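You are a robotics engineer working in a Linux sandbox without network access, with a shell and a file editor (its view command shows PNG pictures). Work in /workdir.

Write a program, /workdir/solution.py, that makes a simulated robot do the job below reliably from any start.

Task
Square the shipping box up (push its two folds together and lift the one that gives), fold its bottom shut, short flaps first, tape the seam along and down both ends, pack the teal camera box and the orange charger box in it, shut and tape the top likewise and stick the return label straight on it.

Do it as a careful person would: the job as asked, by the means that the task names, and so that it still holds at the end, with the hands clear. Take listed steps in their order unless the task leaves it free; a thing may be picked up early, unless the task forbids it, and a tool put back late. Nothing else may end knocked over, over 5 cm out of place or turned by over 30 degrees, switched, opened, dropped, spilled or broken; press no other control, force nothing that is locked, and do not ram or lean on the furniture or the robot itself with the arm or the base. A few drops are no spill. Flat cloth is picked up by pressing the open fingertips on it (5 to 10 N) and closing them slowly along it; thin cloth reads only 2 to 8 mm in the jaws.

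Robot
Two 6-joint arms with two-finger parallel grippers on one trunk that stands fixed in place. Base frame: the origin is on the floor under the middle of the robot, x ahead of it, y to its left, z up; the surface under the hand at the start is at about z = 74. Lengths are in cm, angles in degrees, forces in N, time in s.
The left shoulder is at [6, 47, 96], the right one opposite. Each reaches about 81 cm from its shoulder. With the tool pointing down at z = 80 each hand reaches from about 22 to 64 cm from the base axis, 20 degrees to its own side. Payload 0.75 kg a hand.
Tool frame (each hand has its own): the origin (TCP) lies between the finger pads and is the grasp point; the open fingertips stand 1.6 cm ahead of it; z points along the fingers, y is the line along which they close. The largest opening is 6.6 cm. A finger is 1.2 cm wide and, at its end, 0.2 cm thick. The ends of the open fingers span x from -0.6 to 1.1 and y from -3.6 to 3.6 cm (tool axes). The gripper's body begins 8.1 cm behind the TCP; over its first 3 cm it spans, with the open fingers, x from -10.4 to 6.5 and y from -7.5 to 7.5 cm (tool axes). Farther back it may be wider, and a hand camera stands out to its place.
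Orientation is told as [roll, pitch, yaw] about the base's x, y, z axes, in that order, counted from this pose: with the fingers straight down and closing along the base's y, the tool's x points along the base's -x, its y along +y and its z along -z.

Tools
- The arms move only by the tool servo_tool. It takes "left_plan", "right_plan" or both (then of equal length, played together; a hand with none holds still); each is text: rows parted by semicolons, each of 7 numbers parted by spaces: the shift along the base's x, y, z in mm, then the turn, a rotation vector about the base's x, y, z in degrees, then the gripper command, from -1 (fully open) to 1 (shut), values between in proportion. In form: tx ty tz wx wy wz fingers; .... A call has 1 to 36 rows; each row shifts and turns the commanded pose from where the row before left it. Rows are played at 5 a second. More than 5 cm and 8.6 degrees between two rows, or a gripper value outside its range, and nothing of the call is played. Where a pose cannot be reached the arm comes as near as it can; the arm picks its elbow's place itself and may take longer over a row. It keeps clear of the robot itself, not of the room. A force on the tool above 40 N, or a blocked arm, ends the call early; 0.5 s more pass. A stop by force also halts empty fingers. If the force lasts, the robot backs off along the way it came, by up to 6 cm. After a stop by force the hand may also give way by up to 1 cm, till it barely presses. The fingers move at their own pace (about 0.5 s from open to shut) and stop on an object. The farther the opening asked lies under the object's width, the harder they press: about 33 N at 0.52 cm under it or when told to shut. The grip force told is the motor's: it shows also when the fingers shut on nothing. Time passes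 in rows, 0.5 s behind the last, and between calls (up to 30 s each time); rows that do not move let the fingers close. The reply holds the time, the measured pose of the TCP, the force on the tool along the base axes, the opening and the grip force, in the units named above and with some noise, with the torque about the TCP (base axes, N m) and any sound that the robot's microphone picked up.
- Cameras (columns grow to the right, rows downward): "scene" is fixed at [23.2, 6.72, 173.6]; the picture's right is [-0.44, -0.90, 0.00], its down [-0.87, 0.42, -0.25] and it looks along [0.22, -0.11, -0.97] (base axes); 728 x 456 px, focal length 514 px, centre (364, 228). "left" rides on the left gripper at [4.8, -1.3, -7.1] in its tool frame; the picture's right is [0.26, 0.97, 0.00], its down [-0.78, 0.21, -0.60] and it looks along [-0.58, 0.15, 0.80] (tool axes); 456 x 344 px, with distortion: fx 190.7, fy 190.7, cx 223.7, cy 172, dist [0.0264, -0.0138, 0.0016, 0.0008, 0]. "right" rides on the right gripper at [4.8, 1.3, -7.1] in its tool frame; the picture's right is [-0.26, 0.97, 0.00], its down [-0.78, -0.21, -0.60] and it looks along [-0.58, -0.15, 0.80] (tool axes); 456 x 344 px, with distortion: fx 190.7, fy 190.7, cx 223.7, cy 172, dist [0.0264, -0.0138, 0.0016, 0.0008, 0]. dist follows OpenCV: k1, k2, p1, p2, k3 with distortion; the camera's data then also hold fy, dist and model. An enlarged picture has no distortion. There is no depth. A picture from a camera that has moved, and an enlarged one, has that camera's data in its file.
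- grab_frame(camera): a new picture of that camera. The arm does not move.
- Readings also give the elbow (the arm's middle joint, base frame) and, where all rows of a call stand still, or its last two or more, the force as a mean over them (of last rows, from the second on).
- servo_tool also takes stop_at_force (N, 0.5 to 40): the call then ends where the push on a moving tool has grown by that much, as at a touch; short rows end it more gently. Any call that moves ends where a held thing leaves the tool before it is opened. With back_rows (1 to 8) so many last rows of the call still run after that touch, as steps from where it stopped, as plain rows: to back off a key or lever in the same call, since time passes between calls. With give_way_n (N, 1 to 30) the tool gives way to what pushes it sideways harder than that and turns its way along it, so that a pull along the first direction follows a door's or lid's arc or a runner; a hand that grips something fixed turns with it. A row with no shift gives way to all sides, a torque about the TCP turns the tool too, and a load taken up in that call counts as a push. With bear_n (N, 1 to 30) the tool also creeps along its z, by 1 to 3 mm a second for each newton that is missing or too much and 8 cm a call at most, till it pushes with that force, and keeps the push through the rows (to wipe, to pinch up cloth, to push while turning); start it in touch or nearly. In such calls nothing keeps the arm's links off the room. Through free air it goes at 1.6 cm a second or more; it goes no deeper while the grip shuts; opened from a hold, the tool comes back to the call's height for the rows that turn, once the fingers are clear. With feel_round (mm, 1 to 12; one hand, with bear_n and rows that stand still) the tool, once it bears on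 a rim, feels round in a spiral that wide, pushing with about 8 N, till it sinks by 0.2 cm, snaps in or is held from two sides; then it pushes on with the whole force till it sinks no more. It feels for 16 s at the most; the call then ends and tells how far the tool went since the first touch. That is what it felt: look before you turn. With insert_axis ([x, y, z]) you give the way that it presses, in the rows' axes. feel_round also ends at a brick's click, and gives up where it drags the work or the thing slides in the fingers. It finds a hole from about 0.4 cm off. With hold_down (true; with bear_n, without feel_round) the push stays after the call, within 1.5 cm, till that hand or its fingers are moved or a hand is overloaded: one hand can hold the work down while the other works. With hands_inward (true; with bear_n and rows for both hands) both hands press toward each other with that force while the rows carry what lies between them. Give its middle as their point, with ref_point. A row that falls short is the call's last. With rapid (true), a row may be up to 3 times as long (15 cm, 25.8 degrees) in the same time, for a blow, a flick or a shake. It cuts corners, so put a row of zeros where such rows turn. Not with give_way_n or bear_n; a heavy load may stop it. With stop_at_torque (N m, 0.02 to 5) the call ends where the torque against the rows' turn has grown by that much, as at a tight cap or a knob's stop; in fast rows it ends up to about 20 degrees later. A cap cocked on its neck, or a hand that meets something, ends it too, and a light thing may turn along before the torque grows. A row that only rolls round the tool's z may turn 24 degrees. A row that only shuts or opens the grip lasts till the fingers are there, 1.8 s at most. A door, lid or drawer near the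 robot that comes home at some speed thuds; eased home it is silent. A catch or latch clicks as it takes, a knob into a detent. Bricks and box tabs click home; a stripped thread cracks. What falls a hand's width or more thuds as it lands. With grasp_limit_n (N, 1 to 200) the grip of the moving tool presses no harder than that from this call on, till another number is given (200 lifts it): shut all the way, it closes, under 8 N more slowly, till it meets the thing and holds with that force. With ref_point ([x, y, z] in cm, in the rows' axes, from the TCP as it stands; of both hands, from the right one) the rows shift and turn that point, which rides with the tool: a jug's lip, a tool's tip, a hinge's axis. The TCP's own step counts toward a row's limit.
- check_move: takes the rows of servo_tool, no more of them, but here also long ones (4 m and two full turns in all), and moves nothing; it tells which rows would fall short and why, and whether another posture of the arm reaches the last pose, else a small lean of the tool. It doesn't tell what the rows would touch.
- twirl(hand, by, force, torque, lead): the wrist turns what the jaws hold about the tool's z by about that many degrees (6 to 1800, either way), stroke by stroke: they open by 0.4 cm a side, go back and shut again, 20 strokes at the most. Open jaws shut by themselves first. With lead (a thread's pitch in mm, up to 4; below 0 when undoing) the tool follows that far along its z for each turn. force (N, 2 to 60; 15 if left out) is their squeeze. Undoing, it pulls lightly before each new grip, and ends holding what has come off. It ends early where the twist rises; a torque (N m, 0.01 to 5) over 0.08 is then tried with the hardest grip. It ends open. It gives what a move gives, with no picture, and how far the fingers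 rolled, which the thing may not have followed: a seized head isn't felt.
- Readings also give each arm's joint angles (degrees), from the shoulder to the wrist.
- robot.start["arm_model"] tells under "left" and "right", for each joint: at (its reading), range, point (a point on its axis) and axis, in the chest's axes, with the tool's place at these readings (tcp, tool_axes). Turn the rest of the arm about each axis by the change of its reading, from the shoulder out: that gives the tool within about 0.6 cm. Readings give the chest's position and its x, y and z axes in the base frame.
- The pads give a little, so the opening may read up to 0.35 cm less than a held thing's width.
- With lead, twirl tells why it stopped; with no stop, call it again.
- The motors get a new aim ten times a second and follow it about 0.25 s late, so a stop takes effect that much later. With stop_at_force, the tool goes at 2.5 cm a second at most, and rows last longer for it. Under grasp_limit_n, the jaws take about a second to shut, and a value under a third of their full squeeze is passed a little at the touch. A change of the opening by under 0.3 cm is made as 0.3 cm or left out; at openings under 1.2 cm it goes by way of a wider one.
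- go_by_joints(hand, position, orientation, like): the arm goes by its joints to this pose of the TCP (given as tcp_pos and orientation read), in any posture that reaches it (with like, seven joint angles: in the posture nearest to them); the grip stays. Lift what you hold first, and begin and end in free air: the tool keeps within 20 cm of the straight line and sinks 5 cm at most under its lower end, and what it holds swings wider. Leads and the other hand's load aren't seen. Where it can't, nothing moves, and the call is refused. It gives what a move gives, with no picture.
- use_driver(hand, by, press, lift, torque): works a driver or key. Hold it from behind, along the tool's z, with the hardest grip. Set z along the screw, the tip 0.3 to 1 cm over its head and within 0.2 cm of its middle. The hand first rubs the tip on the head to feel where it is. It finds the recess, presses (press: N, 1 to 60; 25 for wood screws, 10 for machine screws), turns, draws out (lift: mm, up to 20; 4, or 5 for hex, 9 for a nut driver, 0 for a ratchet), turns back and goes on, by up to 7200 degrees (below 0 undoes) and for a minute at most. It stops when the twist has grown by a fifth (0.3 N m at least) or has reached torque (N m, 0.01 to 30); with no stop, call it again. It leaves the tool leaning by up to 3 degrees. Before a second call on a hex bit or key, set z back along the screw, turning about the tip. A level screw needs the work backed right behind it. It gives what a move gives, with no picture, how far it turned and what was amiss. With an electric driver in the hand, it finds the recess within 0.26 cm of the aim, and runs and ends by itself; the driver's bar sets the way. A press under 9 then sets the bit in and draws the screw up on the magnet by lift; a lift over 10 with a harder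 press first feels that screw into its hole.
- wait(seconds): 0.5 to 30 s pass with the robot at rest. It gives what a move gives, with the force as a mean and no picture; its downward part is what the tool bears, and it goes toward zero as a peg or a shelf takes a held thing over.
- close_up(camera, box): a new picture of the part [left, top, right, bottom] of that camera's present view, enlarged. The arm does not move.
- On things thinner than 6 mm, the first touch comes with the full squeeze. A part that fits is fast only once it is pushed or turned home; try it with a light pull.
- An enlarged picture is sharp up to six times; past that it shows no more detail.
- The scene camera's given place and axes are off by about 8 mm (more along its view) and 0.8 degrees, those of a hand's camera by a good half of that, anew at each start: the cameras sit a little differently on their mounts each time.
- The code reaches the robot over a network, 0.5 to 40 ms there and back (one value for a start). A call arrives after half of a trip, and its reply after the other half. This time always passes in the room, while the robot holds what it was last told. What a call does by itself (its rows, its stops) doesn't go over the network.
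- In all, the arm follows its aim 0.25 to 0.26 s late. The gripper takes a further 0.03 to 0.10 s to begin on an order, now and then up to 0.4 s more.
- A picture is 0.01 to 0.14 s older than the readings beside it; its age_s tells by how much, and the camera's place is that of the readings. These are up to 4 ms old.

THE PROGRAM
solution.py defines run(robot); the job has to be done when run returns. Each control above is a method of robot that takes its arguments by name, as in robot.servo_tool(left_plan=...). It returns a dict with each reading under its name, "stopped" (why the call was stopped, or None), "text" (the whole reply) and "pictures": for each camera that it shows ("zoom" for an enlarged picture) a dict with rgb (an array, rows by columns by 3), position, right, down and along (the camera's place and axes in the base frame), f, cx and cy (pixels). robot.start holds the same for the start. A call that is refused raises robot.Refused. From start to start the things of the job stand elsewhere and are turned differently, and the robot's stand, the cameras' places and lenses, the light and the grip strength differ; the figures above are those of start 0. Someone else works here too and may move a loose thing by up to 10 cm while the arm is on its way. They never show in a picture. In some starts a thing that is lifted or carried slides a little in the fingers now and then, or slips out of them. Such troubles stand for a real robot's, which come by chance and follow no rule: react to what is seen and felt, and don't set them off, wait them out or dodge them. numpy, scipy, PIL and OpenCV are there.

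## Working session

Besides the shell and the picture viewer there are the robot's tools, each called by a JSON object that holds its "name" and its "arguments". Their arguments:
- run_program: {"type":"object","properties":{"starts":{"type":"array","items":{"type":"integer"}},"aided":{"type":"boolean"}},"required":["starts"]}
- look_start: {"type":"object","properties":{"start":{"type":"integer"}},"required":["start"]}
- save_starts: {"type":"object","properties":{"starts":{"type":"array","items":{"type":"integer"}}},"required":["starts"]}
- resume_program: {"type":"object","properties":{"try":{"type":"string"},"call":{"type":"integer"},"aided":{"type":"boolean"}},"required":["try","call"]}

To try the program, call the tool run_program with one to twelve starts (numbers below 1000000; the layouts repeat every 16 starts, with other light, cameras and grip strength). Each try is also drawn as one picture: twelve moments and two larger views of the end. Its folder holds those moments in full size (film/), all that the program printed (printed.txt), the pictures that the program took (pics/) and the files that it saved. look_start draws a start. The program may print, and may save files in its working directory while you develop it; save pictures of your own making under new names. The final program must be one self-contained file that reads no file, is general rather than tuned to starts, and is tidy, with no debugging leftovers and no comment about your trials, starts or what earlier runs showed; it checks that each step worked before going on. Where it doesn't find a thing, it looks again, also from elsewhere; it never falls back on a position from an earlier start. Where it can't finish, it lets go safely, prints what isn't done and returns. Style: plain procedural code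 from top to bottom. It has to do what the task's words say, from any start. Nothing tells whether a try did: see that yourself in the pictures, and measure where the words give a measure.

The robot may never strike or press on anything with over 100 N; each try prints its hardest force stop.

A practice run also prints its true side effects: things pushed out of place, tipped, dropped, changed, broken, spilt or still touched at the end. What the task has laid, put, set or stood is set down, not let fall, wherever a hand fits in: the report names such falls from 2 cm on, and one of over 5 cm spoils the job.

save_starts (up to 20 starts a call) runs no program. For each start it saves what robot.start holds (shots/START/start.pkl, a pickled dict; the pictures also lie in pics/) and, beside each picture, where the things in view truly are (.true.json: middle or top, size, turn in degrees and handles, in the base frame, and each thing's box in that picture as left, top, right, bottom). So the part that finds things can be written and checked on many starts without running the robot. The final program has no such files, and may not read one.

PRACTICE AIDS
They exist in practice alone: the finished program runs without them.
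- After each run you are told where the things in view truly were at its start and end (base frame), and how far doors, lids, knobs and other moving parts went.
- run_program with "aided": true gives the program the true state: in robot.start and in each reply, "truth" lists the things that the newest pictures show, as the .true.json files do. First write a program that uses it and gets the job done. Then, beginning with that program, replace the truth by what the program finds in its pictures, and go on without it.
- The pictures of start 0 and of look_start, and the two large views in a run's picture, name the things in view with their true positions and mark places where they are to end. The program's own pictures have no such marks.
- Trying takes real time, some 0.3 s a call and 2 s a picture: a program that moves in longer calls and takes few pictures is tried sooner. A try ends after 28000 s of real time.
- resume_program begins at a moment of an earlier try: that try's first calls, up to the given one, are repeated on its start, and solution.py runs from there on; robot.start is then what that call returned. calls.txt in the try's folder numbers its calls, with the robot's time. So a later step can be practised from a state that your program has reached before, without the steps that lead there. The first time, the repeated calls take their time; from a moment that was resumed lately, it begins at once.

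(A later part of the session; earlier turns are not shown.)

```bash
cd /workdir; ls; ls dev; wc -l dev/{core,vision,fit,see,steps,job,dbg}.py
```

```text
build.py
crop
dev
dry.py
l
m
mont.py
pics
runs
shots
solution.py
start0
t
all.py
core.py
dbg.py
e1.py
e10.py
e11.py
e12.py
e13.py
e14.py
e15.py
e16.py
e17.py
e18.py
e19.py
e2.py
e20.py
e21.py
e22.py
e23.py
e24.py
e25.py
e26.py
e27.py
e28.py
e29.py
e3.py
e30.py
e31.py
e32.py
e33.py
e34.py
e35.py
e36.py
e37.py
e38.py
e39.py
e4.py
e40.py
e41.py
e42.py
e43.py
e44.py
e45.py
e46.py
e47.py
e48.py
e5.py
e6.py
e7.py
e8.py
e9.py
fit.py
gunlib.py
job.py
lib0.py
once.py
ov.py
see.py
steps.py
steps_old.py
stub.py
sub.py
t_ba.py
t_ba2.py
t_ba3.py
t_cal.py
t_cal2.py
t_cal3.py
t_cov.py
t_design.py
t_design2.py
t_e.py
t_edge.py
t_fit.py
t_fk.py
t_flat.py
t_gun.py
t_gun2.py
t_gun3.py
t_gun4.py
t_gun5.py
t_gun6.py
t_gunfit.py
t_lay.py
t_pl.py
t_reach.py
t_roll.py
t_stiff.py
t_things.py
t_tilt.py
t_top.py
t_z.py
truecam.py
vision.py
vt.py
  367 dev/core.py
  185 dev/vision.py
  179 dev/fit.py
  170 dev/see.py
  537 dev/steps.py
  204 dev/job.py
  104 dev/dbg.py
 1746 total
```

```bash
cd /workdir; cat dev/core.py
```

```text
import math

import cv2
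import numpy as np
from scipy import ndimage, optimize
from scipy.spatial.transform import Rotation

HANDS = ('left', 'right')
SIDE = {'left': 1, 'right': -1}
X, Y, Z = np.eye(3)
DOWN = np.diag([-1., 1., -1.])
FREE = np.zeros(3)
EMPTY = (0., FREE, FREE)                    # a hand's load: its weight, its middle and the point that it pushes with
OPEN, SHUT = -1., 1.
TIP = 1.6                                   # fingertips ahead of the TCP
UPPER, FORE, WRIST, CRANK = 30.585, 30., 20., 11.23
LOWEST = np.array([-175, -104, 2, -175, -105, -175.])
HIGHEST = np.array([175, 70, 178, 175, 126, 175.])
HOME = np.array([15., -19., 102.])                   # shoulder and elbow angles of an arm held high at its side
INWARD = np.array([48., -24., 100.])                 # and of one held high toward the middle
FRICTION = np.array([.2, .48, .48, .2, .24, .2])     # degrees that a moving joint trails its aim
SAG = np.array([0, .02, .012, .02, .02, 0])          # degrees per cm of lever under gravity
GIVE = np.array([.5, .27, .21, .7, .45, 5.]) / 100     # degrees that a joint yields per N cm
S = {}                                      # what the program knows at the moment


class Amiss(Exception):
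    """A step has not done what it should."""


# ---------------------------------------------------------------- geometry

def sin(a):
    return np.sin(np.radians(a))


def cos(a):
    return np.cos(np.radians(a))


def unit(v):
    return np.array(v, float) / np.linalg.norm(v)


def wrap(a, period=360.):
    return (a + period / 2) % period - period / 2


def heading(a):
    return np.array([cos(a), sin(a), 0.])


def bearing(v):
    return math.degrees(math.atan2(v[1], v[0]))


def turn(axis, degrees):
    x, y, z = unit(axis)
    k = np.array([[0, -z, y], [z, 0, -x], [-y, x, 0]])
    return np.eye(3) + sin(degrees) * k + (1 - cos(degrees)) * k @ k


def turn_between(a, b):
    return Rotation.from_matrix(b @ a.T).as_rotvec(degrees=True)


def tool(z, x=None, y=None):
    """Tool axes with the fingers along z, and the tool's x or y as near as can be to the one given."""
    z = unit(z)
    if x is None:
        x = np.cross(y, z)
    x = unit(x - z * (np.array(x) @ z))
    return np.column_stack([x, np.cross(z, x), z])


def at_tip(point, axes):
    return np.array(point, float) - TIP * axes[:, 2]


def gap(width):
    return 1 - 2 * width / 6.6


# ---------------------------------------------------------------- arms

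def chain(hand, q):
    """Joint points, joint axes, TCP and tool axes at these joint angles."""
    s = SIDE[hand]
    shoulder = S['shoulder'][hand]
    m = turn(Z, -s * q[0])
    axes = [-s * Z, m[:, 1], m[:, 1]]
    elbow = shoulder + UPPER * m @ [sin(q[1] + CRANK), 0, cos(q[1] + CRANK)]
    m = m @ turn(Y, q[1] + q[2])
    axes.append(-s * m[:, 2])
    wrist = elbow + FORE * m[:, 2]
    m = m @ turn(Z, -s * q[3])
    axes.append(m[:, 1])
    m = m @ turn(Y, q[4])
    axes.append(-s * m[:, 2])
    m = m @ turn(Z, -s * q[5])
    return np.array([shoulder, shoulder, elbow, wrist, wrist, wrist]), np.array(axes), wrist + WRIST * m[:, 2], m


def solve(hand, pos, axes, near=None):
    """Joint angles for a pose: the posture nearest to near, else both postures; None where it is out of reach."""
    s = SIDE[hand]
    d = pos - WRIST * axes[:, 2] - S['shoulder'][hand]
    reach = np.linalg.norm(d)
    if not 5 < reach < UPPER + FORE - .1:
        return None
    slope = math.degrees(math.acos(d[2] / reach))
    q1 = slope - CRANK - math.degrees(math.acos((UPPER ** 2 + reach ** 2 - FORE ** 2) / (2 * UPPER * reach)))
    q2 = slope - q1 + math.degrees(math.acos((FORE ** 2 + reach ** 2 - UPPER ** 2) / (2 * FORE * reach)))
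    m = (turn(Z, bearing(d)) @ turn(Y, q1 + q2)).T @ axes
    q3, q4, q5 = -s * bearing(m[:, 2]), math.degrees(math.acos(np.clip(m[2, 2], -1, 1))), -s * bearing([-m[2, 0], m[2, 1]])
    both = np.array([[-s * bearing(d), q1, q2, q3, q4, q5], [-s * bearing(d), q1, q2, wrap(q3 + 180), -q4, wrap(q5 + 180)]])
    if near is None:
        return both
    both = near + wrap(both - near)
    return both[np.abs(both - near).sum(1).argmin()]


def slack(q):
    """How many degrees the joints stay from their ends."""
    return -99. if q is None else min((q - LOWEST).min(), (HIGHEST - q).min(), q[2] - 27)


def between(a, b, part):
    return a[0] + (b[0] - a[0]) * part, Rotation.from_rotvec(turn_between(a[1], b[1]) * part, degrees=True).as_matrix() @ a[1]


def trace(hand, poses, q):
    """The least slack of the joints on the way through these poses, beginning in posture q."""
    least = slack(q)
    for a, b in zip(poses, poses[1:]):
        count = 1 + int(max(np.linalg.norm(b[0] - a[0]) / 3, np.linalg.norm(turn_between(a[1], b[1])) / 8))
        for k in range(count):
            q, last = solve(hand, *between(a, b, (k + 1) / count), q), q
            if q is None:
                return -99.
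            least = min(least, slack(q), 45 - np.abs(q - last).max())
    return least


def posture(hand, poses):
    """The posture at the first of these poses from which the arm gets through them best, and its slack."""
    both = solve(hand, *poses[0][:2])
    if both is None:
        return None, -99.
    slacks = [trace(hand, poses, q) for q in both]
    best = np.argmax([min(least, 12) - .01 * np.abs(q - S['joints'][hand]).sum() for q, least in zip(both, slacks)])
    return both[best], slacks[best]


def leaning(hand, tip, axes, spare=3):
    """These tool axes, leant toward the shoulder as far as it takes to bring the fingertips to tip."""
    about = np.cross(tip - S['shoulder'][hand], Z)
    for angle in range(0, 70, 2):
        leant = turn(about, angle) @ axes
        if posture(hand, [(at_tip(tip, leant), leant)])[1] > spare:
            return leant
    return axes


def joints(hand):
    return np.delete(np.array(S['now'][hand + '_joint angles'], float), 2) + S['offset'][hand]


def pose(hand):
    """The TCP and the tool axes, put right by what is known of the joints' zero points."""
    q = joints(hand)
    (pos, axes), true, read = reading(hand), chain(hand, q)[2:], chain(hand, q - S['offset'][hand])[2:]
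    return pos + true[0] - read[0], true[1] @ read[1].T @ axes


def call(name, **arguments):
    reply = getattr(S['robot'], name)(**arguments)
    if 'left_tcp_pos' in reply:
        S['now'] = reply
        S['heard'] += str(reply.get('heard') or '')
    return reply


def aim_for(hand, pos, axes, push):
    """The command that brings a soft arm to this pose and makes it push there with this force."""
    last = S['joints'][hand]
    q = solve(hand, pos, axes, last)
    if q is None:
        return pos, axes
    points, joint_axes, tcp, m = chain(hand, q)
    weight, middle, nose = S['load'][hand]
    own, load, levers = (np.cross(joint_axes, tcp + m @ at - points) for at in (FREE, middle, nose))
    change = q - last + .3 * GIVE * (levers @ (push - S['push'][hand]))
    S['joints'][hand], S['push'][hand] = q, push
    S['lead'][hand] = np.clip(S['lead'][hand] + 3 * change, -FRICTION, FRICTION)
    return chain(hand, q - S['offset'][hand] + S['lead'][hand] + SAG * own[:, 2] + GIVE * (levers @ push + weight * load[:, 2]))[2:]


def resync(hand):
    """After a stop the commanded pose is the one that is read."""
    S['aim'][hand], S['goal'][hand], S['joints'][hand] = reading(hand), pose(hand), joints(hand)
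    S['lead'][hand], S['push'][hand] = np.zeros(6), FREE


def row_to(hand, pos, axes, grip, push):
    aim = aim_for(hand, pos, axes, push)
    shift, twist = aim[0] - S['aim'][hand][0], turn_between(S['aim'][hand][1], aim[1])
    part = min(1., 4.95 / max(np.linalg.norm(shift), 1e-9), 8.5 / max(np.linalg.norm(twist), 1e-9))
    S['aim'][hand] = (S['aim'][hand][0] + part * shift,
                      Rotation.from_rotvec(part * twist, degrees=True).as_matrix() @ S['aim'][hand][1])
    S['goal'][hand], S['grip'][hand] = (pos, axes), grip
    return ' '.join('%.3f' % v for v in (*(10 * part * shift), *(part * twist), grip))


def move(step=3.5, twist=7., left=None, right=None, **options):
    """Take one hand or both through lists of (TCP, axes, grip, push); what is None or left out stays as it is."""
    ways = {hand: way for hand, way in zip(HANDS, (left, right)) if way}
    last = {hand: (*S['goal'][hand], S['grip'][hand], S['push'][hand]) for hand in ways}
    rows = []
    for i in range(max(len(way) for way in ways.values())):
        ends, count = {}, 1
        for hand, way in ways.items():
            given = (*way[min(i, len(way) - 1)], None, None, None)
            ends[hand] = [old if new is None else new for old, new in zip(last[hand], given)]
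            count = max(count, np.linalg.norm(ends[hand][0] - last[hand][0]) / step,
                        np.linalg.norm(turn_between(last[hand][1], ends[hand][1])) / twist,
                        np.linalg.norm(ends[hand][3] - last[hand][3]) / 4)
        count = math.ceil(count - 1e-6)
        for k in range(1, count + 1):
            rows.append({hand: (*between(last[hand], end, k / count), end[2], last[hand][3] + (end[3] - last[hand][3]) * k / count)
                         for hand, end in ends.items()})
        last = ends
    for first in range(0, len(rows), 36):
        reply = call('servo_tool', **{hand + '_plan': ';'.join(row_to(hand, *row[hand]) for row in rows[first:first + 36])
                                      for hand in ways}, **options)
        if reply['stopped'] or 'out of reach' in reply['text']:
            for hand in ways:
                resync(hand)
            if reply['stopped']:
                raise Amiss(reply['stopped'])
            break


def go(hand, pos=None, axes=None, grip=None, push=None, **options):
    move(**{hand: [(pos, axes, grip, push)]}, **options)


def shift(hand, by, **options):
    go(hand, S['goal'][hand][0] + by, **options)


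def set_grip(hand, grip, rows=3, **options):
    move(**{hand: [(None, None, grip)] * rows}, **options)


def force(hand):
    return np.array(S['now'][hand + '_contact_force'], float)


def touch(hand, way=-Z, reach=4., step=.25):
    """Feel along this way in short steps till the hand is held up; gives the TCP there."""
    behind, borne = [], []
    for _ in range(int(reach / step)):
        shift(hand, step * way)
        behind.append((S['goal'][hand][0] - pose(hand)[0]) @ way)
        borne.append(-force(hand) @ way)
        if borne[-1] > 20 or (behind[-1] - min(behind) > .25 and borne[-1] > max(min(borne) + 4, 10)):
            shift(hand, -way * behind[-1])
            return S['goal'][hand][0]
    raise Amiss('the hand met nothing')


def by_joints(hand, q):
    """Send the arm to these joint angles, which also clears any drift of the commanded pose; tells whether it went."""
    like = q - S['offset'][hand]
    pos, axes = chain(hand, like)[2:]
    try:
        call('go_by_joints', hand=hand, position=pos.tolist(), like=np.insert(like, 2, 0).tolist(),
             orientation=Rotation.from_matrix(axes @ DOWN).as_euler('xyz', degrees=True).tolist())
    except S['robot'].Refused:
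        return False
    resync(hand)
    return True


def swing(hand, q):
    """At the high place, turn the wrist to these angles; a flip is made by the joints, with the wrist nearly straight."""
    twist, bend, roll = S['joints'][hand][3:]
    if bend * q[4] < 0 or abs(twist - q[3]) > 100:
        zero = S['offset'][hand][4]
        glide(**{hand: np.append(HOME, (twist, zero + math.copysign(15, bend), roll))})
        any(by_joints(hand, np.append(HOME, (q[3], zero + math.copysign(bent, q[4]), q[5]))) for bent in (12, 6, 20))
    glide(**{hand: np.append(HOME, q[3:])})
    (pos, axes), goal = pose(hand), S['goal'][hand]
    if np.linalg.norm((pos - goal[0]) * [1, 1, .45]) > .7 or np.linalg.norm(turn_between(axes, goal[1])) > 1.8:
        by_joints(hand, np.append(HOME, q[3:]))


def begin(robot):
    start = robot.start
    S.update(robot=robot, now=start, heard='', held=None, aim={}, goal={}, joints={}, lead={}, push={}, grip=dict.fromkeys(HANDS, OPEN))
    S['first'] = {name: value for name, value in start.items() if name.startswith(HANDS)}
    S['shoulder'] = {hand: np.array(start['chest position']) + start['arm_model'][hand]['point'][1] for hand in HANDS}
    S['offset'] = dict.fromkeys(HANDS, np.zeros(6))
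    S['load'] = dict.fromkeys(HANDS, EMPTY)
    S['cameras'] = start['pictures']
    S['mount'] = dict.fromkeys(S['cameras'], np.zeros(6))
    for hand in HANDS:
        resync(hand)


def glide(**targets):
    """Take the arms to these joint angles, each joint turning evenly."""
    count = max(math.ceil(np.abs(q - S['joints'][hand]).max() / 12) for hand, q in targets.items())
    ways = {hand: [chain(hand, S['joints'][hand] + (q - S['joints'][hand]) * (k + 1) / count)[2:] for k in range(count)]
            for hand, q in targets.items() if np.abs(q - S['joints'][hand]).max() > 1}
    if ways:
        move(**ways, step=4.5, twist=8)


def parked(hand):
    return np.abs(S['joints'][hand][:3] - HOME).max() < 2


def park(*hands):
    glide(**{hand: np.append(HOME, S['joints'][hand][3:]) for hand in hands})


def ready(**ways):
    """By way of the high place at their sides, bring hands to the first of these poses, in the posture that suits the rest."""
    postures = {hand: posture(hand, way)[0] for hand, way in ways.items()}
    if any(q is None for q in postures.values()):
        raise Amiss('it is out of reach')
    park(*ways)
    for hand, q in postures.items():
        swing(hand, q)
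    glide(**postures)


def reading(hand, reply=None):
    """The TCP and the tool axes as they are read."""
    reply = reply or S['now']
    return (np.array(reply[hand + '_tcp_pos'], float),
            Rotation.from_euler('xyz', reply[hand + '_orientation'], degrees=True).as_matrix() @ DOWN)


def pinch(hand, least, most, what):
    """Shut the fingers, and see that they hold something between so thin and so thick."""
    if S['grip'][hand] != SHUT:
        set_grip(hand, SHUT, 5)
    if not least < S['now'][hand + '_width'] < most:
        raise Amiss('the fingers missed ' + what)


def let_go():
    """Set down what is held, draw both hands back and up from the work, and park them."""
    for hand in HANDS:
        if not parked(hand):
            if S['held'] == hand and S['now'][hand + '_width'] > 1:
                go(hand, push=FREE)
                touch(hand, reach=30, step=.7)
            pos, axes = pose(hand)
            width = S['now'][hand + '_width']
            back = pos - 5 * axes[:, 2] + 2 * Z
            move(**{hand: [(pos, axes, gap(min(width + 1.5, 6.6)) if width > .1 else None, FREE)] * 3 + [(back,), (back + 6 * Z,)]}, step=1.5)
    S['held'], S['load'] = None, dict.fromkeys(HANDS, EMPTY)
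    park(*HANDS)
```

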